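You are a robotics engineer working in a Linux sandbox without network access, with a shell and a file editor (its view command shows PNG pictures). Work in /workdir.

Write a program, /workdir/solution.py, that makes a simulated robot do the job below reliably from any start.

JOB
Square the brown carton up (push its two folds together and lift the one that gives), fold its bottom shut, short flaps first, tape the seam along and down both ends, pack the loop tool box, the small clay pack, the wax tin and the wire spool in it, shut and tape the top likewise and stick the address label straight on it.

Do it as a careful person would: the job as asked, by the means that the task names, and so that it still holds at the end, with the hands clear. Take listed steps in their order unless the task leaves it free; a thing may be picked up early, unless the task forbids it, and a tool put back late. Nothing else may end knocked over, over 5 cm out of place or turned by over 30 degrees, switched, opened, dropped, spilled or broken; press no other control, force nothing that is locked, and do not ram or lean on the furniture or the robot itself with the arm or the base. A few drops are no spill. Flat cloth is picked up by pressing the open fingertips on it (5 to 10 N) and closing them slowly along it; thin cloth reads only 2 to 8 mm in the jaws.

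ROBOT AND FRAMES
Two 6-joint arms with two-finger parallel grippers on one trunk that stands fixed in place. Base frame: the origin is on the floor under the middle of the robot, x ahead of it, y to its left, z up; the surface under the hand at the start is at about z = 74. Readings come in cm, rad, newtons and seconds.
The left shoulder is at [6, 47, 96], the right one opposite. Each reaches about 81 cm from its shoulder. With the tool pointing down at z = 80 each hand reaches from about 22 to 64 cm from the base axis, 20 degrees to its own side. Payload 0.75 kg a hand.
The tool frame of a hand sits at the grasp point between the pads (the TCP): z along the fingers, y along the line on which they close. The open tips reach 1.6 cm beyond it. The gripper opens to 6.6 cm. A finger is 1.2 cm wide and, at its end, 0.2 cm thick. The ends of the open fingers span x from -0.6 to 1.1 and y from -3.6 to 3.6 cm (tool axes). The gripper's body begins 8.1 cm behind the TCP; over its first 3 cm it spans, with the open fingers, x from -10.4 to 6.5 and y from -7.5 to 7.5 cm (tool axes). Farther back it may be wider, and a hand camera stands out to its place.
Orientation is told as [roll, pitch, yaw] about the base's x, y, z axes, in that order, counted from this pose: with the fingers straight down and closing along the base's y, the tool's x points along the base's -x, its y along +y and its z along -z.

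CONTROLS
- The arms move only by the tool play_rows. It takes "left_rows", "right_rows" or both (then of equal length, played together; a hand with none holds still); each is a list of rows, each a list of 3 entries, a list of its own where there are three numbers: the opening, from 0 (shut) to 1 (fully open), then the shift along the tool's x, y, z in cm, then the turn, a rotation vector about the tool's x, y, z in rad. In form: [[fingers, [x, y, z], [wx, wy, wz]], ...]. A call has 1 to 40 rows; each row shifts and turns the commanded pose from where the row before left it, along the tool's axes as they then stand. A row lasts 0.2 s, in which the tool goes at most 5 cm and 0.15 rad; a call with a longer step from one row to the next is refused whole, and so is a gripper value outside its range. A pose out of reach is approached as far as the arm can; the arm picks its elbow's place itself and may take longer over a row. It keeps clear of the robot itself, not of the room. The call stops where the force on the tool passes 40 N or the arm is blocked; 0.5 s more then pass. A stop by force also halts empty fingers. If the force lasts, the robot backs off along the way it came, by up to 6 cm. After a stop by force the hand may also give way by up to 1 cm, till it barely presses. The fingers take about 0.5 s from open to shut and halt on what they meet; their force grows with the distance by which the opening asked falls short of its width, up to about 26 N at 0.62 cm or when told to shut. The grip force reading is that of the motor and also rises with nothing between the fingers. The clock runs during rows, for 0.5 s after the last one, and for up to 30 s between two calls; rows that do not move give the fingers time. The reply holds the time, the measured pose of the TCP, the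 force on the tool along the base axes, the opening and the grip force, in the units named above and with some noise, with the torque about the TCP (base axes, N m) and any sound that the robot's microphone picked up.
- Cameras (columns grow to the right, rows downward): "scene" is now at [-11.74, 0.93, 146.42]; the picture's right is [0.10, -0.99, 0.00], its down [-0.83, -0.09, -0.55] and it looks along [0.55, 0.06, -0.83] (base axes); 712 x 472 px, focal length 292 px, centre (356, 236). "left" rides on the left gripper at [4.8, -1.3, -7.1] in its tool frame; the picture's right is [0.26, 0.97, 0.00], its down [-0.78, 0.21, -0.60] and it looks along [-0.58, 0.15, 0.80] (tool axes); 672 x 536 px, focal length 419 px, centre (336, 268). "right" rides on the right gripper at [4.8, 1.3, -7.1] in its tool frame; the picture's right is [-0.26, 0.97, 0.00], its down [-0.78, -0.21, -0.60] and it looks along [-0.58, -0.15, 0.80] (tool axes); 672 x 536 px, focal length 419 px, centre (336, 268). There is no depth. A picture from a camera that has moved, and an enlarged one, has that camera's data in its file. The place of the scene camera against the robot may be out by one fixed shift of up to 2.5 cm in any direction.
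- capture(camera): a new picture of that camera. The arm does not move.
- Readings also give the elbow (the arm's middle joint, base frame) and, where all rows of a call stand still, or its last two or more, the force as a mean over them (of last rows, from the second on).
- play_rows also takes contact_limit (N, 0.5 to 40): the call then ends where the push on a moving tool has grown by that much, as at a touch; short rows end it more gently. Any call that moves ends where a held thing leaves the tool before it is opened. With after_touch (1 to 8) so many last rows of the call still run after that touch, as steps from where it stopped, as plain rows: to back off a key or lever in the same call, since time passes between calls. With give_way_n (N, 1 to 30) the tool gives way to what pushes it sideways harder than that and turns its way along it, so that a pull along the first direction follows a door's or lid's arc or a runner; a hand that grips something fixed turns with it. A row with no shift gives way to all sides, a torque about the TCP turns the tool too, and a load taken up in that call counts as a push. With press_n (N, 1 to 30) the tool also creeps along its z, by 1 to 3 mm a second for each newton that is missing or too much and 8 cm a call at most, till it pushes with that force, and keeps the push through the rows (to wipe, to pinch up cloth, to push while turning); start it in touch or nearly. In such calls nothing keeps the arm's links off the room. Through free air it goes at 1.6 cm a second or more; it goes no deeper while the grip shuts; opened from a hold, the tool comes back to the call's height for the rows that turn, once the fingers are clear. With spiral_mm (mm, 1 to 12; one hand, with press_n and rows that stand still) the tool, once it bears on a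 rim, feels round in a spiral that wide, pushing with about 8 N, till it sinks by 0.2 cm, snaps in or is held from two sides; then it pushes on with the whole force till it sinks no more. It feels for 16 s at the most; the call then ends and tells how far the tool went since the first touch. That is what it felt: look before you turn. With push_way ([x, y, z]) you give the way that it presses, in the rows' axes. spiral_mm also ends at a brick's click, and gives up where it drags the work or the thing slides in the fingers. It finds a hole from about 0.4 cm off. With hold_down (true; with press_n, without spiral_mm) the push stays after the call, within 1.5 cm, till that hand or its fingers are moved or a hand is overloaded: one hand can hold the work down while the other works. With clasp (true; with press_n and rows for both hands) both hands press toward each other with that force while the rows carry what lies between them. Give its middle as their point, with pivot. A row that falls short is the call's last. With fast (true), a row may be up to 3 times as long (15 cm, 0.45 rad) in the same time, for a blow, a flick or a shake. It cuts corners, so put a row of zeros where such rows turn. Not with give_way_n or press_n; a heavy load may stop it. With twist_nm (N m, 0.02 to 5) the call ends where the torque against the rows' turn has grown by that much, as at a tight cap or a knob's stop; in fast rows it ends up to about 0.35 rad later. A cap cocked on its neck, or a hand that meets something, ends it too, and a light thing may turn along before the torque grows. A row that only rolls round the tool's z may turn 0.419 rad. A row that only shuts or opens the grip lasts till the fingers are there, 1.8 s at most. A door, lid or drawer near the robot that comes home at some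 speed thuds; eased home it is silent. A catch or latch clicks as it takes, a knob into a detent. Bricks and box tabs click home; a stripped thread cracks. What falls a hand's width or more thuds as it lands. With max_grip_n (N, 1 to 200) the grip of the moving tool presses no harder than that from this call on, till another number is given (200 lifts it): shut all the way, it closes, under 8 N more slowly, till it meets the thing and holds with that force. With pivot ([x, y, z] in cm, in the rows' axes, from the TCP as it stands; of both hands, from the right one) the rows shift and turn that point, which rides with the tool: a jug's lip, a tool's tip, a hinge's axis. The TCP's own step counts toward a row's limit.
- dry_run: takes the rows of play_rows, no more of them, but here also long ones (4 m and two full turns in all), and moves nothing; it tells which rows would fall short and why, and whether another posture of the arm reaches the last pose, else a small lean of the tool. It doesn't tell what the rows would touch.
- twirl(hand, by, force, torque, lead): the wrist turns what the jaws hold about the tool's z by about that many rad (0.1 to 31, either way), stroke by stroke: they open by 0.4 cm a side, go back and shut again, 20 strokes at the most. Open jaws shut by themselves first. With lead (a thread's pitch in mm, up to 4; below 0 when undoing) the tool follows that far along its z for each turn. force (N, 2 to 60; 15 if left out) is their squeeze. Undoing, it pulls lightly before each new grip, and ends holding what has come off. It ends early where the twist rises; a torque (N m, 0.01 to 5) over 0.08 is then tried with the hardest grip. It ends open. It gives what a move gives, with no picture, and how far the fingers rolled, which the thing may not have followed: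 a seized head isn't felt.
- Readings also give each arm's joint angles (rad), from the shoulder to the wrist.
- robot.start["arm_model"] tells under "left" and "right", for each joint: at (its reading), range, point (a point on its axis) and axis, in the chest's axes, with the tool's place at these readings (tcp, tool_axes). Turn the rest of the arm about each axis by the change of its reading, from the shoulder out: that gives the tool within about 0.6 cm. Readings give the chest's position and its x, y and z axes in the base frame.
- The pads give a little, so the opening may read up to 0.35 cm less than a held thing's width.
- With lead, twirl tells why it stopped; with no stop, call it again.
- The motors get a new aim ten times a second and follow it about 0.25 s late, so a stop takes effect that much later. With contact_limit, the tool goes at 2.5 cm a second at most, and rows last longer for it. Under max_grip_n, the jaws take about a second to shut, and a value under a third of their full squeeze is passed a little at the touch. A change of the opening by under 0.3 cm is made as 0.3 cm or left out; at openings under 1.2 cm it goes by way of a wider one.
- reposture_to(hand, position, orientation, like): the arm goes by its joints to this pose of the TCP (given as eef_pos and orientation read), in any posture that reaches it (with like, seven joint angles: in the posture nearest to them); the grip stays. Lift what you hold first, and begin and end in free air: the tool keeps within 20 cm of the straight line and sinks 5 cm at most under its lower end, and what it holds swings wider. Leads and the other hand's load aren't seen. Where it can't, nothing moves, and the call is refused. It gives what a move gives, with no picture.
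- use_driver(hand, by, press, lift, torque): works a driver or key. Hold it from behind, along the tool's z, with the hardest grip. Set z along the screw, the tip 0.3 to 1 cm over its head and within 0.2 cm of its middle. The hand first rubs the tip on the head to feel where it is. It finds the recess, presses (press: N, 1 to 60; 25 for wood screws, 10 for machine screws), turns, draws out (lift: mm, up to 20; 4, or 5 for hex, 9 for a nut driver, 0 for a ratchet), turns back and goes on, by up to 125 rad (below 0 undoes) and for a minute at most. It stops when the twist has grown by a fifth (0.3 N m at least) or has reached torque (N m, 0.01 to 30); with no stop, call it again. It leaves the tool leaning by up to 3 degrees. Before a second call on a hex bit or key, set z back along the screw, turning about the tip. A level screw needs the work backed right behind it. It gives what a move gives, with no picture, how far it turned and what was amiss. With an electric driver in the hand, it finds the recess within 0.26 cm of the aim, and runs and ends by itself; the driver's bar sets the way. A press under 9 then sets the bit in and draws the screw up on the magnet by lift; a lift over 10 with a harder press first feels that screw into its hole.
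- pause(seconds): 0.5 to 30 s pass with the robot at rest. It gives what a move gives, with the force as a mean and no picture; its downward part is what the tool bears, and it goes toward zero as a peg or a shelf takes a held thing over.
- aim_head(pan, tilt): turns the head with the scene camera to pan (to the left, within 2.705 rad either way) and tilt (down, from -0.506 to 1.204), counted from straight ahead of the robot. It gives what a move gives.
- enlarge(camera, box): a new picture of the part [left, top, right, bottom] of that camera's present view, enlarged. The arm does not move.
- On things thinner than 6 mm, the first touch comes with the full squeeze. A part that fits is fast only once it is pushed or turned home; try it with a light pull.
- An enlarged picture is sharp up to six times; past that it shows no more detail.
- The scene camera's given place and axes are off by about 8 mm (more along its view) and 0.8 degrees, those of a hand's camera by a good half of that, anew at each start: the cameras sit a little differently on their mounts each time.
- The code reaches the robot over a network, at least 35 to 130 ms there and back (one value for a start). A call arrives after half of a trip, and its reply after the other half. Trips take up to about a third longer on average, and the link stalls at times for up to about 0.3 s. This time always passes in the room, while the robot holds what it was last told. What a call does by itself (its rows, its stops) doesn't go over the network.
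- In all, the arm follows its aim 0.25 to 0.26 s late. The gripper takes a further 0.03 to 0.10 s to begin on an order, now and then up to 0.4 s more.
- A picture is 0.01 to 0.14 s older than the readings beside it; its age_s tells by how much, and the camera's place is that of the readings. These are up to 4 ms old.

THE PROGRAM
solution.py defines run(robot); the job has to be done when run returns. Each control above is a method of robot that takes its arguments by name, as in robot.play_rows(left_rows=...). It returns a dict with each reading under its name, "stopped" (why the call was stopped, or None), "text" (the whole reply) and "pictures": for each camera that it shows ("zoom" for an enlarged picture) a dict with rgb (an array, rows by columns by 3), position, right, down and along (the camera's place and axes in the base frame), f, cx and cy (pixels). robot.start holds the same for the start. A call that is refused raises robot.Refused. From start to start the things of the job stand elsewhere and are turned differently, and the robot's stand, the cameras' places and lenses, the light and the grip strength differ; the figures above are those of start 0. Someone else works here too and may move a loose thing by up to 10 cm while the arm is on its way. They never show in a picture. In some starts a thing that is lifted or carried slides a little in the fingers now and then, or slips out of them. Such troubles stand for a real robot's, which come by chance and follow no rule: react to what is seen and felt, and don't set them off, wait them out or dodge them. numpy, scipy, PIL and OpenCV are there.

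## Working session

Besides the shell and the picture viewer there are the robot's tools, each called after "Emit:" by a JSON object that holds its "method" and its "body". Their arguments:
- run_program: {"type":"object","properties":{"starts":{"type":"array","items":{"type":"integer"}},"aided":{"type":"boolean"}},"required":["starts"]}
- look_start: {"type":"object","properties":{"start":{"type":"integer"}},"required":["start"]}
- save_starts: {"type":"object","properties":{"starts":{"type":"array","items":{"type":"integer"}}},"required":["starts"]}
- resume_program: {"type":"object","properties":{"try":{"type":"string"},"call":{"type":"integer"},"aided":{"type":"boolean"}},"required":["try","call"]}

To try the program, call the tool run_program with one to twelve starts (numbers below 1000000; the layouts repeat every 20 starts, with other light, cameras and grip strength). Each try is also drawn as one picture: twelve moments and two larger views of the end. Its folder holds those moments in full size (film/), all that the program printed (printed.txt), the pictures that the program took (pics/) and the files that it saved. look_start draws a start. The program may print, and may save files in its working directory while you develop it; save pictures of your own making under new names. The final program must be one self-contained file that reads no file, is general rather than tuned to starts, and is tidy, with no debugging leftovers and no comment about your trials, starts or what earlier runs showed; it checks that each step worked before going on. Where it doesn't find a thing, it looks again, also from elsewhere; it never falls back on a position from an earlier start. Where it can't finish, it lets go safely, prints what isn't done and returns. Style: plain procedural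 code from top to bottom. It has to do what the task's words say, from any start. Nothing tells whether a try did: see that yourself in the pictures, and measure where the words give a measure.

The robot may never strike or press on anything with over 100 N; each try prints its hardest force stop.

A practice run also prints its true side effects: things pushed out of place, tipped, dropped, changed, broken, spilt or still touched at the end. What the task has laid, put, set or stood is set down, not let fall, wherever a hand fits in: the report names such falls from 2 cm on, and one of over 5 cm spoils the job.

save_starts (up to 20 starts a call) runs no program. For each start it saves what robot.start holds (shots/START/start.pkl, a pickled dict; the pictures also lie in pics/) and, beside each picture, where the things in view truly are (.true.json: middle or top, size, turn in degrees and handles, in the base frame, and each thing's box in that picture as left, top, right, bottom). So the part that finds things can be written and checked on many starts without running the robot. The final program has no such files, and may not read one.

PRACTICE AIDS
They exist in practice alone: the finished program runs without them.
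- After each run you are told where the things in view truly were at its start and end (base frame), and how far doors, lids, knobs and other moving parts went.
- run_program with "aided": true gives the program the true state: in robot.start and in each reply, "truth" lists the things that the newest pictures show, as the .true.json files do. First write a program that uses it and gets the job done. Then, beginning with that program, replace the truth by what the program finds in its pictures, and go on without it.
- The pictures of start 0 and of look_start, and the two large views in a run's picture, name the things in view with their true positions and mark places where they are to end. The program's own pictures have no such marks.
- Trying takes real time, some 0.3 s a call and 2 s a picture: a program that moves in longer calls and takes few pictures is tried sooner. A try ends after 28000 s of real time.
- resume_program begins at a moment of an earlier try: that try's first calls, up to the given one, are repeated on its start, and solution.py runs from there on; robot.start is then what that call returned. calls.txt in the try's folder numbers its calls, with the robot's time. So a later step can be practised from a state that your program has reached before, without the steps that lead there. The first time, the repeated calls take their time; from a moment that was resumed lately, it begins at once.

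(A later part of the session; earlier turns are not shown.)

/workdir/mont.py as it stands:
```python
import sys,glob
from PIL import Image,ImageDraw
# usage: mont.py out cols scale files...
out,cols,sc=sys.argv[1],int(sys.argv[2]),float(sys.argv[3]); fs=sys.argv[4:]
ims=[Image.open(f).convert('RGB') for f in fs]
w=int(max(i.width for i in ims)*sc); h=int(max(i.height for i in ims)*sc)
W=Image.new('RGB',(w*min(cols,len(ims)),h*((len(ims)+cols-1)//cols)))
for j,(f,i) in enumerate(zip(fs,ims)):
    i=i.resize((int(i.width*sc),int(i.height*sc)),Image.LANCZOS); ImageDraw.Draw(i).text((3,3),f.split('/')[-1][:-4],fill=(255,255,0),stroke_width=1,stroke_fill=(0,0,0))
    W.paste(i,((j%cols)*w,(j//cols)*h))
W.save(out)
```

```bash
cd /workdir; cat resume.txt; cat solution.py; cat dev/dbg.py; cat see.sh
```

```text
031_start6 sq3
import sys; sys.path.insert(0,'/workdir/dev')
from dbg import *
def at(t,R): return np.asarray(t,float)-R@TIP
def lean(d,a,x): return axes(np.sin(np.radians(a))*np.asarray(d)-np.cos(np.radians(a))*UP,x=x)
G=vec(1.0,.3,0)
def calib(robot): pass
def drag(robot): pass
def sq1(robot): pass
def sq2(robot): pass
def sq3(robot):
    e,n=S['e'],S['n']
    H=np.array(T['brown carton']['centre'])+G+11*e; a0=T['brown carton left wall']['now']
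    R=lean(-e,8,e)
    def arc(a,dz):
        c,s=cos_sin(a); return at(H+(15*c-3)*e+(15*s+.45+dz)*UP,R),R
    S['right']['grip']=.75
    swing(robot,'right',*arc(a0,6)); move(robot,'right',*arc(a0,1)); settle(robot,'right'); move(robot,'right',*arc(a0,-.3),step=.3); st('on','right'); take(robot,'scene'); angles('on')
    for lo,hi in ((a0,90),(90,110),(110,130),(130,147),(147,120),(120,92)):
        play(robot,{'right':[arc(a,np.interp(a,[100,130],[-.3,0]) if hi>lo else .1) for a in np.linspace(lo,hi,7)[1:]]}); st(hi,'right'); take(robot,'scene'); angles(hi)
    shift(robot,'right',6*UP); swing(robot,'right',PARK['right'],DOWN); snap(robot,'rest',H-11*e+5*UP,25); angles('rest')
def hinge(name): t=TT['brown carton '+name]; return np.array(t['pivot'])+G
def about(P,a,pose):
    Q=turn(a); return P+Q@(pose[0]-P),Q@pose[1]
V=vec(36,-12,90)
def frame():
    b,f=hinge('back bottom flap'),hinge('front bottom flap'); ax=np.array(TT['brown carton back bottom flap']['axis'])
    u=unit(ax*[1,1,0]*np.sign(ax[1])); return (b+f)/2,u,np.cross(u,UP)
def stand(robot):
    swing(robot,'left',PARK['left'],DOWN)
    t=TT['brown carton back bottom flap']; e=S['e']; n=S['n']
    B=turn(-e*np.radians(15))
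    P=np.array(t['pivot'])+G-B@n*5.6+1.5*e
    R=B@axes(n,x=-e)
    grip(robot,'right',.9)
    yaw=-75-np.degrees(np.arctan2(e[1],e[0])); goal=vec(37,-13,99)+rz(15)@vec(7.5,-1.5,0)
    def path(s):
        Q=rz(yaw*s)@turn(-e*np.radians(75)*s); return P+(goal-P)*s+9*np.sin(np.pi*s**.7)*UP,Q@R
    ok=ease('right',[path(s) for s in np.linspace(0,1,25)]); log(ok,[ik('right',*path(s)) for s in (0,.5,1)]); assert ok>0
    swing(robot,'right',P-7*R[:,2]+8*UP,R); move(robot,'right',P-7*R[:,2])
    move(robot,'right',P,step=1); settle(robot,'right'); grip(robot,'right',0,4)
    play(robot,{'right':[path(s) for s in np.linspace(0,1,25)[1:]]})
    shift(robot,'right',-2.2*UP,step=.5); st('down','right')
    snap(robot,'down',V,24); angles('down'); log(frame())
def sweep(robot,hand,Hh,d,keys,R,tag):
    def arc(a,r):
        c,s=cos_sin(a); return at(Hh+(r*s-.7*c)*d+(r*c+.6*s)*UP,R),R
    p,_=arc(*keys[0]); log('slack',[slack(ik(hand,*arc(*k))).round(2) for k in keys],ik(hand,p,R))
    swing(robot,hand,p+4*UP-5*R[:,2],R); move(robot,hand,p,R); settle(robot,hand)
    for a,b in zip(keys,keys[1:]):
        play(robot,{hand:[arc(*k) for k in np.linspace(a,b,int(abs(a[0]-b[0])/6)+2)[1:]]}); st(b,hand); snap(robot,f'{tag}{b[0]}',V,22); angles(b[0])
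SK=[(-15,5.8),(30,5.6),(90,4.5),(122,4),(80,4)]
def short1(robot):
    c,u,v=frame(); S['left']['grip']=.9
    sweep(robot,'left',c+11*u+1.8*v-.4*UP,-u,SK,lean(-u,40,-u),'l')
    shift(robot,'left',4*UP+8*u); snap(robot,'rest',V,22); angles('rest')
def pinch(robot,hand,P,R):
    S[hand]['grip']=.5; log('pinch',ik(hand,P,R))
    swing(robot,hand,P-6*R[:,2]+2*UP,R); move(robot,hand,P,R,step=1); settle(robot,hand); grip(robot,hand,0,4); st('pinch',hand)
def let_go(robot,hand):
    grip(robot,hand,.5,3); shift(robot,hand,-6*S[hand]['aim'][1][:,2]+2*UP)
def short2(robot):
    c,u,v=frame()
    pinch(robot,'left',c-7.65*v+6*u+5.8*UP,lean(-u,40,-u))
    let_go(robot,'right'); S['right']['grip']=.9
    sweep(robot,'right',c-11*u-1.8*v-.4*UP,u,SK,lean(u,40,u),'r')
    shift(robot,'right',4*UP-8*u); snap(robot,'rest',V,22); angles('rest')
def run(robot): drive(robot,[calib,drag,sq1,sq2,sq3,stand,short1,short2])
import pickle,json,os,sys,traceback
import numpy as np
from vision import *
np.set_printoptions(precision=2,suppress=True,linewidth=200)
class Counter:
    def __init__(s,robot,n=0): s._r=robot; s.n=n; s.start=robot.start; s.Refused=robot.Refused
    def __getattr__(s,name):
        f=getattr(s._r,name)
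        def g(**k):
            s.n+=1
            r=f(**k)
            if 'truth' in r: T.clear(); T.update({t['name']:t for t in r['truth']}); TT.update(T)
            if r.get('stopped'): log(f'  [{s.n}] STOP',r['stopped'][:150])
            extra=[l for l in r['text'].split('\n') if l and not l.startswith(('left_','right_','time_s','chest','head pan','right joints','left joints','stopped','stops so','taken')) and 'times; it has' not in l and 'the force is the mean' not in l]
            if extra and name!='dry_run': log(f'  [{s.n}] TEXT',extra)
            return r
        return g
T={}; TT={}
_log=[None]
def log(*a):
    if _log[0] is None: _log[0]=open('log.txt','w')
    print(*a,file=_log[0],flush=True)
def st(tag,*hands):
    for h in hands or HANDS:
        p,R=pose(h); a=S[h]['aim']
        log(tag,h[0],'tip',tip(h).round(1),'e',(p-a[0]).round(1),'er',np.degrees(rotvec(R@a[1].T)).round(0),'F',force(h).round(0),'w',width(h),'q',joints(h).round(1))
def snap(robot,tag,P=None,h=25,cam='scene'):
    p=close_up(robot,np.array(P,float),h) if cam=='scene' and P is not None else take(robot,cam)
    keep(p,f'{robot.n:04d}_{tag}')
    return p
def keep(p,name):
    os.makedirs('s',exist_ok=True)
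    cv2.imwrite(f's/{name}.png',p['rgb'][:,:,::-1]); pickle.dump(({k:v for k,v in p.items() if k!='rgb'},dict(T)),open(f's/{name}.pkl','wb'))
def fetch(f):
    p,t=pickle.load(open(f[:-4]+'.pkl','rb')); p['rgb']=cv2.imread(f)[:,:,::-1].copy(); p['T']=t; return p
def angles(tag):
    d={''.join(w[0] for w in n[13:].replace(' flap','').split()):t['now'] for n,t in T.items() if 'now' in t and 'carton' in n}
    c=T.get('brown carton inside')
    log(tag,' '.join(f'{k}={d[k]:.0f}' for k in sorted(d,key=lambda k:k[::-1])), (c['top'],c['yaw']) if c else '')
def drive(robot,stages):
    resumed=robot.start.get('time_s',1)!=0
    if resumed:
        src,name=open('/workdir/resume.txt').read().split()[:2]
        n,state,t,tt=pickle.load(open(f'/workdir/runs/{src}/ck_{name}.pkl','rb'))
        robot=Counter(robot,n); S.clear(); S.update(state); T.update(t); TT.update(tt)
        names=[s.__name__ for s in stages]
        stages=stages[names.index(name)+1:]
    else:
        robot=Counter(robot); begin(robot); T.update({t['name']:t for t in robot.start.get('truth',[])}); TT.update(T)
    try:
        for s in stages:
            s(robot)
            pickle.dump((robot.n,S,T,TT),open(f'ck_{s.__name__}.pkl','wb'))
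            log('== done',s.__name__,'call',robot.n,'t',S['read']['time_s'])
    except Exception:
        log(traceback.format_exc()); print('EXC',traceback.format_exc()[-300:])
#!/bin/bash
# see.sh [cols] [scale] [glob] : log + montage of newest run
d=$(ls -d /workdir/runs/* | sort -V | tail -1); echo $d; cat $d/log.txt | cut -c1-260 | tail -${TAIL:-70}
rm -f /workdir/v/a.png; python3 /workdir/mont.py /workdir/v/a.png ${1:-3} ${2:-0.7} $d/s/${3:-*}.png
```

```bash
cd /workdir; cat dev/motion.py
```

```text
import re

import cv2
import numpy as np
from scipy.ndimage import map_coordinates
from scipy.optimize import least_squares
from scipy.spatial.transform import Rotation as Rot

HANDS = ('left', 'right')
TABLE = 74.0
UP = np.array([0.0, 0.0, 1.0])
DOWN = np.diag([-1.0, 1.0, -1.0])
SHOULDER = {'left': np.array([6.0, 47.0, 96.0]), 'right': np.array([6.0, -47.0, 96.0])}
SIGN = {'left': -1, 'right': 1}
Q_LOW = np.array([-3.054, -1.815, 0.035, -3.054, -1.8326, -3.054])
Q_HIGH = np.array([3.054, 1.2217, 3.1067, 3.054, 2.199, 3.054])
HAND_LENGTH = 19.97
TIP = np.array([0.25, 0.0, 1.56])
STIFFNESS = np.array([43.0, 265.0, 227.0, 10.4, 37.1, 10.4])
SAG = np.radians([0.0, 0.19, 0.075, 0.55, 0.25, 0.0])
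FRICTION = np.radians([0.17, 0.35, 0.25, 0.26, 0.22, 0.18])
LOAD_FRICTION = np.radians([0.0, 0.085, 0.06, 0.0, 0.0, 0.0])
S = {}


class Failure(Exception):
    pass


# ---------------------------------------------------------------- geometry

def vec(*v):
    return np.array(v, float)


def unit(v):
    return np.asarray(v, float) / np.linalg.norm(v)


def turn(v):
    return Rot.from_rotvec(np.asarray(v, float)).as_matrix()


def rotvec(R):
    return Rot.from_matrix(R).as_rotvec()


def cos_sin(degrees):
    return np.cos(np.radians(degrees)), np.sin(np.radians(degrees))


def rx(degrees):
    c, s = cos_sin(degrees)
    return np.array([[1, 0, 0], [0, c, -s], [0, s, c]])


def ry(degrees):
    c, s = cos_sin(degrees)
    return np.array([[c, 0, s], [0, 1, 0], [-s, 0, c]])


def rz(degrees):
    c, s = cos_sin(degrees)
    return np.array([[c, -s, 0], [s, c, 0], [0, 0, 1]])


def axes(z, x=None, y=None):
    """The rotation with the given z axis whose x (or y) axis is nearest to the given one."""
    z = unit(z)
    if x is None:
        x = np.cross(y, z)
    x = unit(np.asarray(x, float) - z * np.dot(x, z))
    return np.stack([x, np.cross(z, x), z], 1)


# ---------------------------------------------------------------- the arms

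def links(hand, q):
    """Joint axes, elbow, wrist and the tool's axes."""
    s, d = SIGN[hand], np.degrees(q)
    upper = rz(s * d[0]) @ ry(d[1])
    fore = upper @ ry(d[2])
    rolled = fore @ rz(s * d[3])
    R = rolled @ ry(d[4]) @ rz(s * d[5])
    elbow = SHOULDER[hand] + upper @ vec(6, 0, 30)
    hinges = np.array([s * UP, upper[:, 1], upper[:, 1], s * fore[:, 2], rolled[:, 1], s * R[:, 2]])
    return hinges, elbow, elbow + 30 * fore[:, 2], R


def fk(hand, q):
    _, _, wrist, R = links(hand, q)
    return wrist + HAND_LENGTH * R[:, 2], R


def ik(hand, p, R, flip=1):
    """Joint angles for a pose, with the wrist bent to the side given by flip."""
    s = SIGN[hand]
    w = np.asarray(p) - HAND_LENGTH * R[:, 2] - SHOULDER[hand]
    upper, kink = np.hypot(6, 30), np.arctan2(6, 30)
    c = np.clip((w @ w - upper ** 2 - 900) / (60 * upper), -1, 1)
    bend = np.arccos(c)
    q0 = np.arctan2(w[1], w[0])
    q1 = np.arctan2(np.hypot(w[0], w[1]), w[2]) - np.arctan2(30 * np.sin(bend), upper + 30 * c) - kink
    M = (rz(np.degrees(q0)) @ ry(np.degrees(q1 + bend + kink))).T @ R
    return vec(s * q0, q1, bend + kink, s * np.arctan2(flip * M[1, 2], flip * M[0, 2]),
               flip * np.arccos(np.clip(M[2, 2], -1, 1)), s * np.arctan2(flip * M[2, 1], -flip * M[2, 0]))


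def slack(q):
    """How far a posture is from the joints' ends, the stretched arm and the straight wrist."""
    return min((q - Q_LOW).min(), (Q_HIGH - q).min(), q[2] - 0.45, abs(q[4]) - 0.15, 2.0 - q[4])


def ease(hand, path, flip=1):
    """The least slack along a path; below zero also where the wrist would have to spin round."""
    q = np.array([ik(hand, *point[:2], flip) for point in path])
    return min(min(slack(a) for a in q), 1 - np.abs(np.diff(q, axis=0)).max(initial=0))


def leverage(hand, q, point):
    """Rows: the torque in N m at each joint for 1 N at the point."""
    hinges, elbow, wrist, _ = links(hand, q)
    roots = np.array([SHOULDER[hand], SHOULDER[hand], elbow, elbow, wrist, wrist])
    return np.cross(hinges, point - roots) / 100


def weight(hand, q):
    """The torque of the arm's own weight at each joint."""
    _, elbow, wrist, R = links(hand, q)
    parts = ((2, 7.8, 0.35 * SHOULDER[hand] + 0.65 * elbow), (3, 2.9, 0.6 * elbow + 0.4 * wrist),
             (4, 3.9, 0.2 * elbow + 0.8 * wrist), (6, 7.8, wrist + R @ vec(-1, 0, 9)))
    return -sum(load * leverage(hand, q, centre)[:, 2] * (np.arange(6) < last) for last, load, centre in parts)


def note(reply):
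    S['read'].update({key: value for key, value in reply.items() if key != 'pictures'})
    return reply


def read_pose(hand):
    r = S['read']
    return np.array(r[hand + '_eef_pos']), Rot.from_euler('xyz', r[hand + '_orientation']).as_matrix() @ DOWN


def read_joints(hand):
    return np.delete(S['read'][hand + '_joint angles'], 2)


def joints(hand):
    return read_joints(hand) + S[hand]['offset']


def pose(hand):
    return fk(hand, joints(hand))


def tip(hand):
    p, R = pose(hand)
    return p + R @ TIP


def width(hand):
    return S['read'][hand + '_width']


def force(hand):
    return np.array(S['read'][hand + '_contact_force'])


def begin(robot):
    S.clear()
    S['read'] = {}
    note(robot.start)
    for hand in HANDS:
        S[hand] = dict(offset=np.zeros(6), mount=np.zeros(6), grip=1.0, load=None, sent=read_pose(hand))
        rest(hand)


def rest(hand):
    """Takes the place where the arm stands for its aim."""
    S[hand].update(aim=pose(hand), q=joints(hand), way=np.zeros(6), trim=np.zeros(6))


def command(hand, q):
    """The pose to ask for so that the soft, rubbing joints come to rest at q."""
    arm = S[hand]
    arm['way'] = np.clip(arm['way'] + (q - arm['q']) / 0.004, -1, 1)
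    arm['q'] = q
    torque = weight(hand, q)
    lead = arm['way'] * (FRICTION + LOAD_FRICTION * np.abs(torque)) - SAG * torque + arm['trim']
    if arm['load'] is not None:
        p, R = fk(hand, q)
        lead = lead + arm['load'][0] * leverage(hand, q, p + R @ arm['load'][1])[:, 2] / STIFFNESS
    return fk(hand, q - arm['offset'] + lead)


def swing(robot, hand, p, R, flip=1):
    """Goes to a pose by the joints, through free air."""
    arm, q = S[hand], ik(hand, p, R, flip)
    arm['trim'] = np.zeros(6)
    sent = command(hand, q)
    reply = note(robot.reposture_to(hand=hand, position=sent[0].tolist(), like=np.insert(q, 2, 0).tolist(),
                                    orientation=Rot.from_matrix(sent[1] @ DOWN).as_euler('xyz').tolist()))
    arm.update(aim=(np.array(p, float), R), sent=sent)
    if reply['stopped']:
        arm['sent'] = read_pose(hand)
        rest(hand)
    return reply


def line(a, b, step=2.0, angle=0.1, count=None):
    w = rotvec(a[1].T @ b[1])
    if count is None:
        count = int(max(1, np.ceil(np.linalg.norm(b[0] - a[0]) / step), np.ceil(np.linalg.norm(w) / angle)))
    return [(a[0] + (b[0] - a[0]) * t, a[1] @ turn(w * t)) for t in np.arange(1, count + 1) / count]


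def play(robot, paths, **options):
    """Leads the hands along lists of poses, in step with each other; a pose may carry a new opening."""
    count = max(len(path) for path in paths.values())
    trail = {hand: [S[hand]['sent']] for hand in paths}
    for k in range(count):
        goal = {}
        for hand, path in paths.items():
            arm, point = S[hand], path[min(k, len(path) - 1)]
            arm['aim'], arm['grip'] = point[:2], point[2] if len(point) > 2 else arm['grip']
            goal[hand] = command(hand, ik(hand, *arm['aim'], np.sign(arm['q'][4])))
        pieces = max(len(line(trail[hand][-1], goal[hand], 4.8, 0.145)) for hand in paths)
        for hand in paths:
            trail[hand] += [(p, R, float(S[hand]['grip'])) for p, R in line(trail[hand][-1], goal[hand], count=pieces)]
    for first in range(0, len(trail[hand]) - 1, 40):
        part = {hand: trail[hand][first:first + 41] for hand in paths}
        rows = {hand + '_rows': [[b[2], (a[1].T @ (b[0] - a[0])).tolist(), rotvec(a[1].T @ b[1]).tolist()]
                                 for a, b in zip(poses, poses[1:])] for hand, poses in part.items()}
        reply = note(robot.play_rows(**rows, **options))
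        if 'out of reach' in reply['text']:
            reply['stopped'] = reply['stopped'] or 'out of reach'
        for hand in paths:
            S[hand]['sent'] = part[hand][-1][:2]
            if reply['stopped']:
                S[hand]['sent'] = sent_after_stop(hand, part[hand], reply['stopped'])
                rest(hand)
        if reply['stopped']:
            break
    return reply


def sent_after_stop(hand, poses, why):
    row = re.search(r'row (\d+)', why)
    if not row or "row's line" not in why:
        return read_pose(hand)
    a, b = poses[int(row[1]) - 1:int(row[1]) + 1]
    d = b[0] - a[0]
    t = (read_pose(hand)[0] - a[0]) @ d / max(d @ d, 1e-9)
    return a[0] + t * d, a[1] @ turn(rotvec(a[1].T @ b[1]) * np.clip(t, 0, 1))


def move(robot, hand, p=None, R=None, step=2.0, angle=0.1, **options):
    a = S[hand]['aim']
    b = (a[0] if p is None else np.array(p, float), a[1] if R is None else R)
    return play(robot, {hand: line(a, b, step, angle)}, **options)


def shift(robot, hand, d, **options):
    return move(robot, hand, S[hand]['aim'][0] + np.asarray(d, float), **options)


def grip(robot, hand, opening, rows=2, **options):
    S[hand]['grip'] = opening
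    return play(robot, {hand: [S[hand]['aim']] * rows}, **options)


def settle(robot, *hands, within=0.15, times=3):
    """Trims the commands till the hands stand at their aims."""
    for _ in range(times):
        off = [h for h in hands if np.linalg.norm(pose(h)[0] - S[h]['aim'][0]) > within]
        if not off:
            break
        for hand in off:
            arm = S[hand]
            error = arm['q'] - joints(hand)
            worth = np.abs(error) > 0.0015
            arm['way'] = np.where(worth, np.sign(error), arm['way'])
            arm['trim'] = arm['trim'] + error * worth
        play(robot, {hand: [S[hand]['aim']] * 2 for hand in off})
```

```bash
cd /workdir; sed -i 's/R=B@axes(n,x=-e)/R=B@axes(rz(10)@n,x=e)/' solution.py; cat dev/vision.py
```

```text
from motion import *

LENGTH, WIDTH, WALL, SHORT_WALL, FLAP, BOARD = 22.0, 15.0, 9.6, 8.8, 7.62, 0.35
LENS = {'left': vec(4.8, -1.3, -7.1), 'right': vec(4.8, 1.3, -7.1)}
FACING = {'left': axes([-0.58, 0.15, 0.8], x=[0.26, 0.97, 0]), 'right': axes([-0.58, -0.15, 0.8], x=[-0.26, 0.97, 0])}
PARK = {'left': vec(25, 55, 110), 'right': vec(25, -55, 110)}


# ---------------------------------------------------------------- pictures

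def camera_pose(camera, shot, offset=None, mount=None):
    """Where a camera truly was for a picture, given the errors of the joints and of its mount."""
    place, R = shot['position'], axes(shot['along'], x=shot['right'])
    mount = S[camera]['mount'] if mount is None else mount
    if camera == 'scene':
        return place + mount[:3], turn(mount[3:]) @ R
    offset = S[camera]['offset'] if offset is None else offset
    (p0, R0), (p1, R1) = shot['tool'], fk(camera, shot['joints'] + offset)
    return p1 + R1 @ (R0.T @ (place - p0) + mount[:3]), R1 @ turn(mount[3:]) @ R0.T @ R


def take(robot, camera, box=None):
    if box is None:
        shot = dict(note(robot.capture(camera=camera))['pictures'][camera])
    else:
        shot = dict(note(robot.enlarge(camera=camera, box=box))['pictures']['zoom'])
    if camera in HANDS:
        shot.update(tool=read_pose(camera), joints=read_joints(camera))
    shot['pose'] = camera_pose(camera, shot)
    return shot


def project(shot, points, at=None):
    place, R = shot['pose'] if at is None else at
    d = (np.asarray(points, float) - place) @ R
    return shot['f'] * d[..., :2] / d[..., 2:] + vec(shot['cx'], shot['cy'])


def close_up(robot, centre, radius):
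    """An enlarged picture of the scene camera round a point."""
    whole = S['overview']
    u, v = project(whole, centre)
    r = radius * whole['f'] / ((centre - whole['pose'][0]) @ whole['pose'][1][:, 2])
    rows, columns = whole['rgb'].shape[:2]
    box = np.clip([u - 1.5 * r, v - r, u + 1.5 * r, v + r], 0, [columns, rows, columns, rows])
    return take(robot, 'scene', [int(b) for b in box])


def plan_view(shot, z, centre, radius, scale):
    """The picture as if all lay at height z and was seen from above; rows run along x, columns along y."""
    steps = np.arange(-radius, radius, 1 / scale)
    x, y = np.meshgrid(centre[0] + steps, centre[1] + steps, indexing='ij')
    uv = project(shot, np.stack([x, y, np.full_like(x, z)], -1)).astype(np.float32) - 0.5
    return cv2.remap(shot['rgb'], uv[..., 0], uv[..., 1], cv2.INTER_LINEAR).astype(np.float32), x, y


def brownness(rgb):
    """High on card, near zero on the grey table and the black robot."""
    return (rgb[..., 0] - rgb[..., 2]) / (rgb.sum(-1) + 40)


def find_edges(shot, channel, points, along, inward, reach, at=None, least=0.06):
    """Seeks the step in a channel across each point of a model's edges: image points, normals, found."""
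    uv = project(shot, points, at)
    tangent = project(shot, points + 0.1 * along, at) - uv
    normal = tangent[:, ::-1] * vec(-1, 1) / np.linalg.norm(tangent, axis=1, keepdims=True)
    normal *= -np.sign(((project(shot, points + 0.1 * inward, at) - uv) * normal).sum(1, keepdims=True))
    steps = np.arange(-reach - 2, reach + 2.01, 0.25)
    probes = uv[:, None] + steps[None, :, None] * normal[:, None] - 0.5
    values = map_coordinates(channel, [probes[..., 1], probes[..., 0]], order=1, cval=np.nan)
    steps = steps[4:-4]
    fall = np.nan_to_num(values[:, :-8] - values[:, 8:]) * (1 - 0.3 * np.abs(steps) / reach)
    peak = fall.max(1, keepdims=True)
    near = np.clip(fall.argmax(1)[:, None] + np.arange(-4, 5), 0, len(steps) - 1)
    share = np.maximum(np.take_along_axis(fall, near, 1) - 0.5 * peak, 0) + 1e-9
    return uv + normal * ((steps[near] * share).sum(1) / share.sum(1))[:, None], normal, peak[:, 0] > least


def edge_points(edges, spacing=1.2):
    """Points, directions and inward directions along edges given as (from, to, inward)."""
    rows = []
    for a, b, inward in np.array(edges, float):
        count = max(2, int(np.linalg.norm(b - a) / spacing))
        rows += [(a + (b - a) * t, unit(b - a), inward) for t in np.arange(1, count + 1) / (count + 1)]
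    return np.array(rows).transpose(1, 0, 2)


# ---------------------------------------------------------------- the flat carton and the calibration

def flat_model(place):
    """The edges of the flaps that lie on top of the flat carton at (x, y, yaw) of its middle."""
    edges, half, slot = [], (LENGTH + WIDTH) / 2, 0.27
    for s in (1, -1):
        for a, b, root, za, zb in ((WIDTH - half + slot, half - slot, WALL / 2, 1.22, 1.22),
                                   (slot - half, WIDTH - half - slot, SHORT_WALL / 2, 0.71, 1.21)):
            near, far = s * root, s * (root + FLAP)
            edges += [((a, near, za), (a, far, za), (1, 0, 0)), ((b, near, zb), (b, far, zb), (-1, 0, 0)),
                      ((a, far, za), (b, far, zb), (0, -s, 0))]
    points, along, inward = edge_points(edges) @ rz(place[2]).T
    return points + vec(place[0], place[1], TABLE), along, inward


def spot_flat(shot, guess=(42, -15, -90), radius=45, turns=90):
    """The rough (x, y, yaw) of the flat carton in a picture, or None."""
    view, x, y = plan_view(shot, TABLE + 1, guess, radius, 2)
    seen = view.sum(-1) > 60
    if seen.sum() < 3000:
        return None
    brown = cv2.GaussianBlur(brownness(view), (0, 0), 1)
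    score = (seen * np.clip((brown - np.percentile(brown[seen], 15) - 0.08) / 0.03, -1, 1)).astype(np.float32)
    u, v = np.meshgrid(*[np.arange(-26, 26.1, 0.5)] * 2, indexing='ij')
    best = (0, None)
    for yaw in guess[2] + np.arange(-turns, turns, 2):
        c, s = cos_sin(yaw)
        out = np.maximum(np.abs(c * u + s * v) - (LENGTH + WIDTH) / 2, np.abs(c * v - s * u) - WALL / 2 - FLAP)
        shape = ((out < 0) * 1.0 - (out >= 0) * (out < 3)).astype(np.float32)
        match = cv2.filter2D(score, -1, shape, borderType=cv2.BORDER_CONSTANT)
        k = np.unravel_index(match.argmax(), match.shape)
        if match[k] > best[0]:
            best = (match[k], vec(x[k], y[k], yaw))
    return best[1] if best[0] > 2000 else None


def redness(shot):
    return (shot['rgb'][..., 0].astype(np.float32) - shot['rgb'][..., 2]) / 300


def flat_sighting(shot, rough):
    """Matches the flat carton's edges in a picture from a camera whose place is only roughly known."""
    rough = spot_flat(shot, rough, 32, 14)
    if rough is None:
        return None
    model, (place, R), x = flat_model(rough), shot['pose'], np.zeros(6)
    for reach in (16, 10, 6, 4, 3, 3):
        uv, normal, found = find_edges(shot, redness(shot), *model, reach, (place + x[:3], turn(x[3:] / 30) @ R))

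        def misfit(x):
            return ((project(shot, model[0], (place + x[:3], turn(x[3:] / 30) @ R)) - uv) * normal).sum(1)
        x = least_squares(lambda x: np.r_[misfit(x)[found], x * (1 if reach > 8 else 0.1)], x, loss='cauchy', f_scale=max(0.3, reach / 8)).x
    found &= np.abs(misfit(x)) < 1
    return (uv, normal, found) if found.sum() > 60 else None


def viewpoints(hand, centre, count):
    """Reachable poses from which a hand's camera sees a point, with the wrist in many postures."""
    dice, pool = np.random.default_rng(0), []
    for _ in range(1500):
        sight = unit([dice.uniform(-0.6, 0.8), dice.uniform(-0.3, 1.2) * SIGN[hand], -1])
        R = axes(sight, x=[0.3, 1, 0.1]) @ rz(dice.uniform(0, 360)) @ rx(-9) @ FACING[hand].T
        p = centre - sight * dice.uniform(32, 42) - R @ LENS[hand]
        q = ik(hand, p, R)
        if p[2] > TABLE + 20 and 22 < p[0] < 52 and slack(q) > 0.15 and q[4] < 1.7 and abs(q[3]) < 1.6 and abs(q[5]) < 2.5:
            pool.append((q, p, R))
    chosen = pool[:1]
    while len(chosen) < count:
        chosen.append(max(pool, key=lambda a: min(np.linalg.norm((a[0] - b[0]) * vec(2, 2, 1, 1, 2, 1)) for b in chosen)))
    return [(p, R) for _, p, R in sorted(chosen, key=lambda a: a[0][5])]


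def gather_views(robot, rough):
    centre = vec(rough[0], rough[1], TABLE + 1)
    views = [('scene', close_up(robot, centre, 21))]
    for hand in HANDS:
        for p, R in viewpoints(hand, centre, 9):
            try:
                swing(robot, hand, p, R)
            except robot.Refused:
                continue
            note(robot.pause(seconds=0.5))
            views.append((hand, take(robot, hand)))
        swing(robot, hand, PARK[hand], DOWN)
    return views


def fit_errors(views, rough):
    """The errors of the joints and cameras, and the flat carton's place, that best explain the views."""
    def unpack(y):
        errors = {'scene': dict(mount=np.r_[1.5 * y[24:27], np.radians(0.6) * y[27:30]])}
        for hand, z in zip(HANDS, (y[:12], y[12:24])):
            errors[hand] = dict(offset=np.radians([0.7, 0.4, 0.4, 3, 3, 3]) * z[:6],
                                mount=np.r_[FACING[hand] @ (vec(0.3, 0.3, 0.8) * z[6:9]), np.radians(0.3) * z[9:]])
        return errors, rough + vec(3, 3, 5) * y[30:]

    def distances(y):
        errors, place = unpack(y)
        points = flat_model(place)[0]
        return [((project(shot, points, camera_pose(camera, shot, **errors[camera])) - seen[0]) * seen[1]).sum(1)[seen[2]]
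                if seen else np.zeros(0) for (camera, shot), seen in zip(views, sightings)]

    def misfit(y, scale):
        d = np.concatenate(distances(y))
        return np.r_[y, np.sign(d) * scale * np.sqrt(np.log1p((d / scale) ** 2)) / 5]

    sightings, y = [flat_sighting(shot, rough) for _, shot in views], np.zeros(33)
    for scale in (40, 8, 3):
        y = least_squares(misfit, y, args=(scale,), ftol=1e-4).x
    for reach in (8, 4):
        errors, place = unpack(y)
        sightings = [find_edges(shot, redness(shot), *flat_model(place), reach, camera_pose(camera, shot, **errors[camera]))
                     for camera, shot in views]
        y = least_squares(misfit, y, args=(reach / 3,), ftol=1e-4).x
    matched = [camera for (camera, _), d in zip(views, distances(y)) if (np.abs(d) < 2.5).sum() > 50]
    S['fit'] = [np.median(np.abs(d)).round(1) if len(d) else None for d in distances(y)]
    return (*unpack(y), 'scene' in matched and min(matched.count(hand) for hand in HANDS) >= 5)


def calibrate(robot):
    """Finds the errors of both arms and all three cameras from views of the flat carton; gives its place."""
    S['scene'] = dict(mount=np.zeros(6))
    for hand in HANDS:
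        swing(robot, hand, PARK[hand], DOWN)
    note(robot.aim_head(pan=-0.05, tilt=0.85))
    for _ in range(3):
        S['overview'] = take(robot, 'scene')
        rough = spot_flat(S['overview'])
        if rough is None:
            continue
        errors, place, good = fit_errors(gather_views(robot, rough), rough)
        if good:
            for camera in errors:
                S[camera].update(errors[camera])
            S['overview']['pose'] = camera_pose('scene', S['overview'])
            for hand in HANDS:
                swing(robot, hand, PARK[hand], DOWN)
            return place
    raise Failure('the flat carton was not found')
```

Emit:
{"method": "resume_program", "body": {"try": "031_start6", "call": 133, "aided": true}}

```text
start 6: the program ran to its end; ended at 238 s after 46 calls; force stops 1, the hardest at 40 N; side effects: kit carton front bottom is still touched; kit carton left bottom is still touched; picture: runs/036_start6/film.png
truly, at the start (base frame, cm): brown carton middle [43.0, -10.7, 74.2], turned -80.0 degrees; loop tool box middle [42.2, 18.3, 75.2], turned 100.0 degrees; brown carton inside top [38.9, -11.4, 81.8], turned -80.0 degrees; small clay pack middle [31.9, 14.1, 75.6], turned -54.0 degrees; wax tin middle [39.5, 36.2, 75.3], turned -137.0 degrees; wire spool middle [30.4, 30.6, 75.7], turned 36.0 degrees; address label middle [55.0, 20.1, 81.5], turned -83.0 degrees; brown carton left bottom flap middle [34.3, -8.7, 74.8], turned to 0.0 degrees (shut 90.0, open 0.0); lid middle [41.0, 47.5, 84.6], turned -90.0 degrees; brown carton front bottom flap middle [34.5, -12.2, 74.2], turned to 0.0 degrees (shut 90.0, open 0.0); brown carton left wall middle [42.4, -7.2, 74.8], turned to 2.0 degrees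 (shut 90.0, open 0.0); brown carton left top flap middle [50.5, -5.8, 74.8], turned to 0.0 degrees (shut 90.0, open 0.0); brown carton front top flap middle [51.5, -9.2, 74.2], turned to 0.0 degrees (shut 90.0, open 0.0); shellac tub middle [41.0, 47.5, 79.4], turned -90.0 degrees; brown carton back bottom flap middle [37.1, -27.0, 75.1], turned to 0.0 degrees (shut 90.0, open 0.0); brown carton back wall middle [45.6, -25.5, 75.1], turned to 178.0 degrees (shut 90.0, open 0.0)
truly, at the end (base frame, cm): brown carton middle [29.3, -14.9, 86.4], turned -76.0 degrees; loop tool box middle [42.2, 18.4, 75.2], turned 100.0 degrees; brown carton inside top [36.7, -13.0, 90.6], turned -76.0 degrees; small clay pack middle [32.0, 16.1, 75.6], turned -51.0 degrees; wax tin middle [39.5, 36.2, 75.3], turned -137.0 degrees; wire spool middle [30.4, 30.6, 75.7], turned 36.0 degrees; address label middle [55.0, 20.1, 81.5], turned -83.0 degrees; brown carton front bottom flap middle [29.3, -14.9, 95.0], turned to 0.4 degrees (shut 90.0, open 0.0); brown carton right bottom flap middle [38.9, -21.7, 93.9], turned to 37.6 degrees (shut 90.0, open 0.0); brown carton left bottom flap middle [34.6, -4.6, 93.8], turned to 40.0 degrees (shut 90.0, open 0.0); brown carton right wall middle [39.4, -24.0, 86.4], turned to 89.3 degrees (shut 90.0, open 0.0); brown carton left wall middle [34.0, -2.2, 86.4], turned to 89.3 degrees (shut 90.0, open 0.0); brown carton back bottom flap middle [44.1, -11.4, 95.0], turned to 1.4 degrees (shut 90.0, open 0.0); brown carton back wall middle [44.2, -11.3, 86.4], turned to 90.7 degrees (shut 90.0, open 0.0); brown carton front top flap middle [29.3, -14.9, 77.8], turned to 1.5 degrees (shut 90.0, open 0.0); brown carton right top flap middle [39.4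, -24.0, 78.2], turned to 0.3 degrees (shut 90.0, open 0.0)
truly, parts that move: brown carton left bottom flap turns from 90 (shut) to 0 (open) degrees: 0 at the start, 0 to 75.3 on the way, 40 at the end; brown carton front bottom flap turns from 90 (shut) to 0 (open) degrees: 0 at the start, 0 to 1.6 on the way, 0.4 at the end; brown carton left wall turns from 90 (shut) to 0 (open) degrees: 2 at the start, 2 to 99.3 on the way, 89.3 at the end; brown carton left top flap turns from 90 (shut) to 0 (open) degrees: 0 at the start, 0 to 0.4 on the way, 0.4 at the end; brown carton front top flap turns from 90 (shut) to 0 (open) degrees: 0 at the start, -2.6 to 1.8 on the way, 1.5 at the end; brown carton back bottom flap turns from 90 (shut) to 0 (open) degrees: 0 at the start, -7.2 to 1.5 on the way, 1.4 at the end; brown carton back wall turns from 90 (shut) to 0 (open) degrees: 178 at the start, 80.7 to 178 on the way, 90.7 at the end; brown carton back top flap turns from 90 (shut) to 0 (open) degrees: 0 at the start, 0 to 4 on the way, 1.2 at the end
```

```bash
cd /workdir; ./see.sh 4 0.6
```

```text
/workdir/runs/036_start6
0.5043535036042852 [array([ 1.48,  0.37,  2.23, -1.81,  1.13,  1.07]), array([ 1.02,  0.02,  1.78, -0.46,  0.79, -0.59]), array([ 0.67,  0.53,  1.05,  0.16,  1.5 , -1.17])]
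down r tip [ 44.9 -12.5  95.7] e [ 0.3 -0.1  0.5] er [ 1. -0. -0.] F [ 7.  3. 17.] w 0.24 q [ 0.7  0.5  1.1  0.2  1.4 -1.2]
down bb=0 fb=1 lb=0 rb=0 bt=0 rt=0 bw=95 lw=85 rw=85 ([35.8, -12.0, 90.6], -75.0)
(array([ 36.95, -12.35,  91.25]), array([-0.26,  0.97, -0.  ]), array([ 0.97,  0.26, -0.  ]))
== done stand call 142 t 189.4
slack [np.float64(0.45), np.float64(0.49), np.float64(0.4), np.float64(0.34), np.float64(0.41)] [0.9  0.26 1.68 0.47 0.6  2.43]
(30, 5.6) l tip [36.6 -3.  96.1] e [0.2 0.4 0.1] er [ 0. -0. -0.] F [-7. 12.  1.] w 5.88 q [0.9 0.4 1.5 0.4 0.6 2.5]
30 bb=-0 fb=1 lb=18 rb=0 bt=0 lt=0 bw=81 lw=99 rw=99 ([36.9, -15.7, 90.6], -75.0)
(90, 4.5) l tip [37.2 -5.8 92.7] e [ 0.2 -0.2  1.3] er [-1. -1. -0.] F [ 1. -1.  9.] w 5.88 q [1.  0.5 1.4 0.4 0.5 2.5]
90 bb=-1 fb=1 lb=70 rb=0 bt=2 lt=0 bw=90 lw=90 rw=90 ([36.4, -13.9, 90.6], -75.0)
(122, 4) l tip [37.1 -5.9 92.3] e [ 0.3 -0.9  3. ] er [-3. -3. -1.] F [ 2. -5. 19.] w 5.87 q [1.  0.5 1.5 0.5 0.5 2.4]
122 bb=-0 fb=1 lb=75 rb=0 bt=2 lt=0 bw=89 lw=91 rw=91 ([36.4, -14.0, 90.6], -75.0)
(80, 4) l tip [36.9 -5.4 92.8] e [ 0.1 -0.4  0.6] er [-0. -1. -1.] F [ 0. -1.  1.] w 5.88 q [1.  0.5 1.5 0.4 0.6 2.5]
80 bb=0 fb=1 lb=65 rb=0 bt=2 lt=0 bw=90 lw=90 rw=90 ([36.4, -13.9, 90.6], -75.0)
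rest bb=0 fb=1 lb=40 rb=0 bt=2 lt=0 bw=90 lw=90 rw=90 ([36.4, -13.8, 90.6], -75.0)
== done short1 call 156 t 207.7
pinch [1.16 0.48 1.34 0.16 0.63 2.9 ]
pinch l tip [ 28.9 -10.7  95.9] e [ 0.2  0.2 -0.1] er [0. 0. 0.] F [-4.  5.  2.] w 0.24 q [1.2 0.5 1.3 0.2 0.6 2.9]
slack [np.float64(0.7), np.float64(0.78), np.float64(0.92), np.float64(0.9), np.float64(0.89)] [0.18 0.13 1.86 0.73 1.3  1.23]
(30, 5.6) r tip [ 38.5 -22.8  96.2] e [ 0.5 -0.3  0.3] er [ 0. -1. -0.] F [ 2. -4.  4.] w 5.95 q [0.3 0.1 1.9 0.7 1.2 1.3]
30 bb=1 fb=1 lb=40 rb=20 ft=0 rt=0 bw=90 lw=90 rw=90 ([36.7, -12.9, 90.6], -75.0)
(90, 4.5) r tip [ 37.9 -19.8  93.1] e [0.5 0.4 1.7] er [ 1. -0. -2.] F [ 3. -5. 22.] w 5.97 q [0.4 0.2 1.9 0.8 1.1 1.3]
90 bb=1 fb=0 lb=40 rb=68 bt=2 ft=-0 rt=0 bw=91 lw=89 ([36.8, -12.9, 90.6], -75.0)
  [174] STOP stopped in row 6 (right hand): the force on the tool passed its limit at 40 N (the readings are from after the stop); the commanded pose is now the me
(122, 4) r tip [ 38.4 -20.   93. ] e [0. 0. 0.] er [0. 0. 0.] F [-2. -1.  2.] w 5.95 q [0.3 0.2 1.9 0.9 1.1 1.3]
122 bb=1 fb=0 lb=40 rb=68 bt=4 ft=-3 rt=0 bw=91 lw=89 ([37.1, -12.8, 90.6], -75.0)
(80, 4) r tip [ 37.8 -20.6  93. ] e [0.2 0.3 0.9] er [ 1. -1.  0.] F [0. 1. 0.] w 5.93 q [0.3 0.2 1.9 0.8 1.1 1.2]
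80 bb=1 fb=0 lb=40 rb=64 bt=1 ft=2 rt=0 bw=91 lw=89 ([36.7, -13.0, 90.6], -76.0)
rest bb=1 fb=0 lb=40 rb=38 ft=2 rt=0 bw=91 lw=89 rw=89 ([36.7, -13.0, 90.6], -76.0)
== done short2 call 179 t 237.5
```

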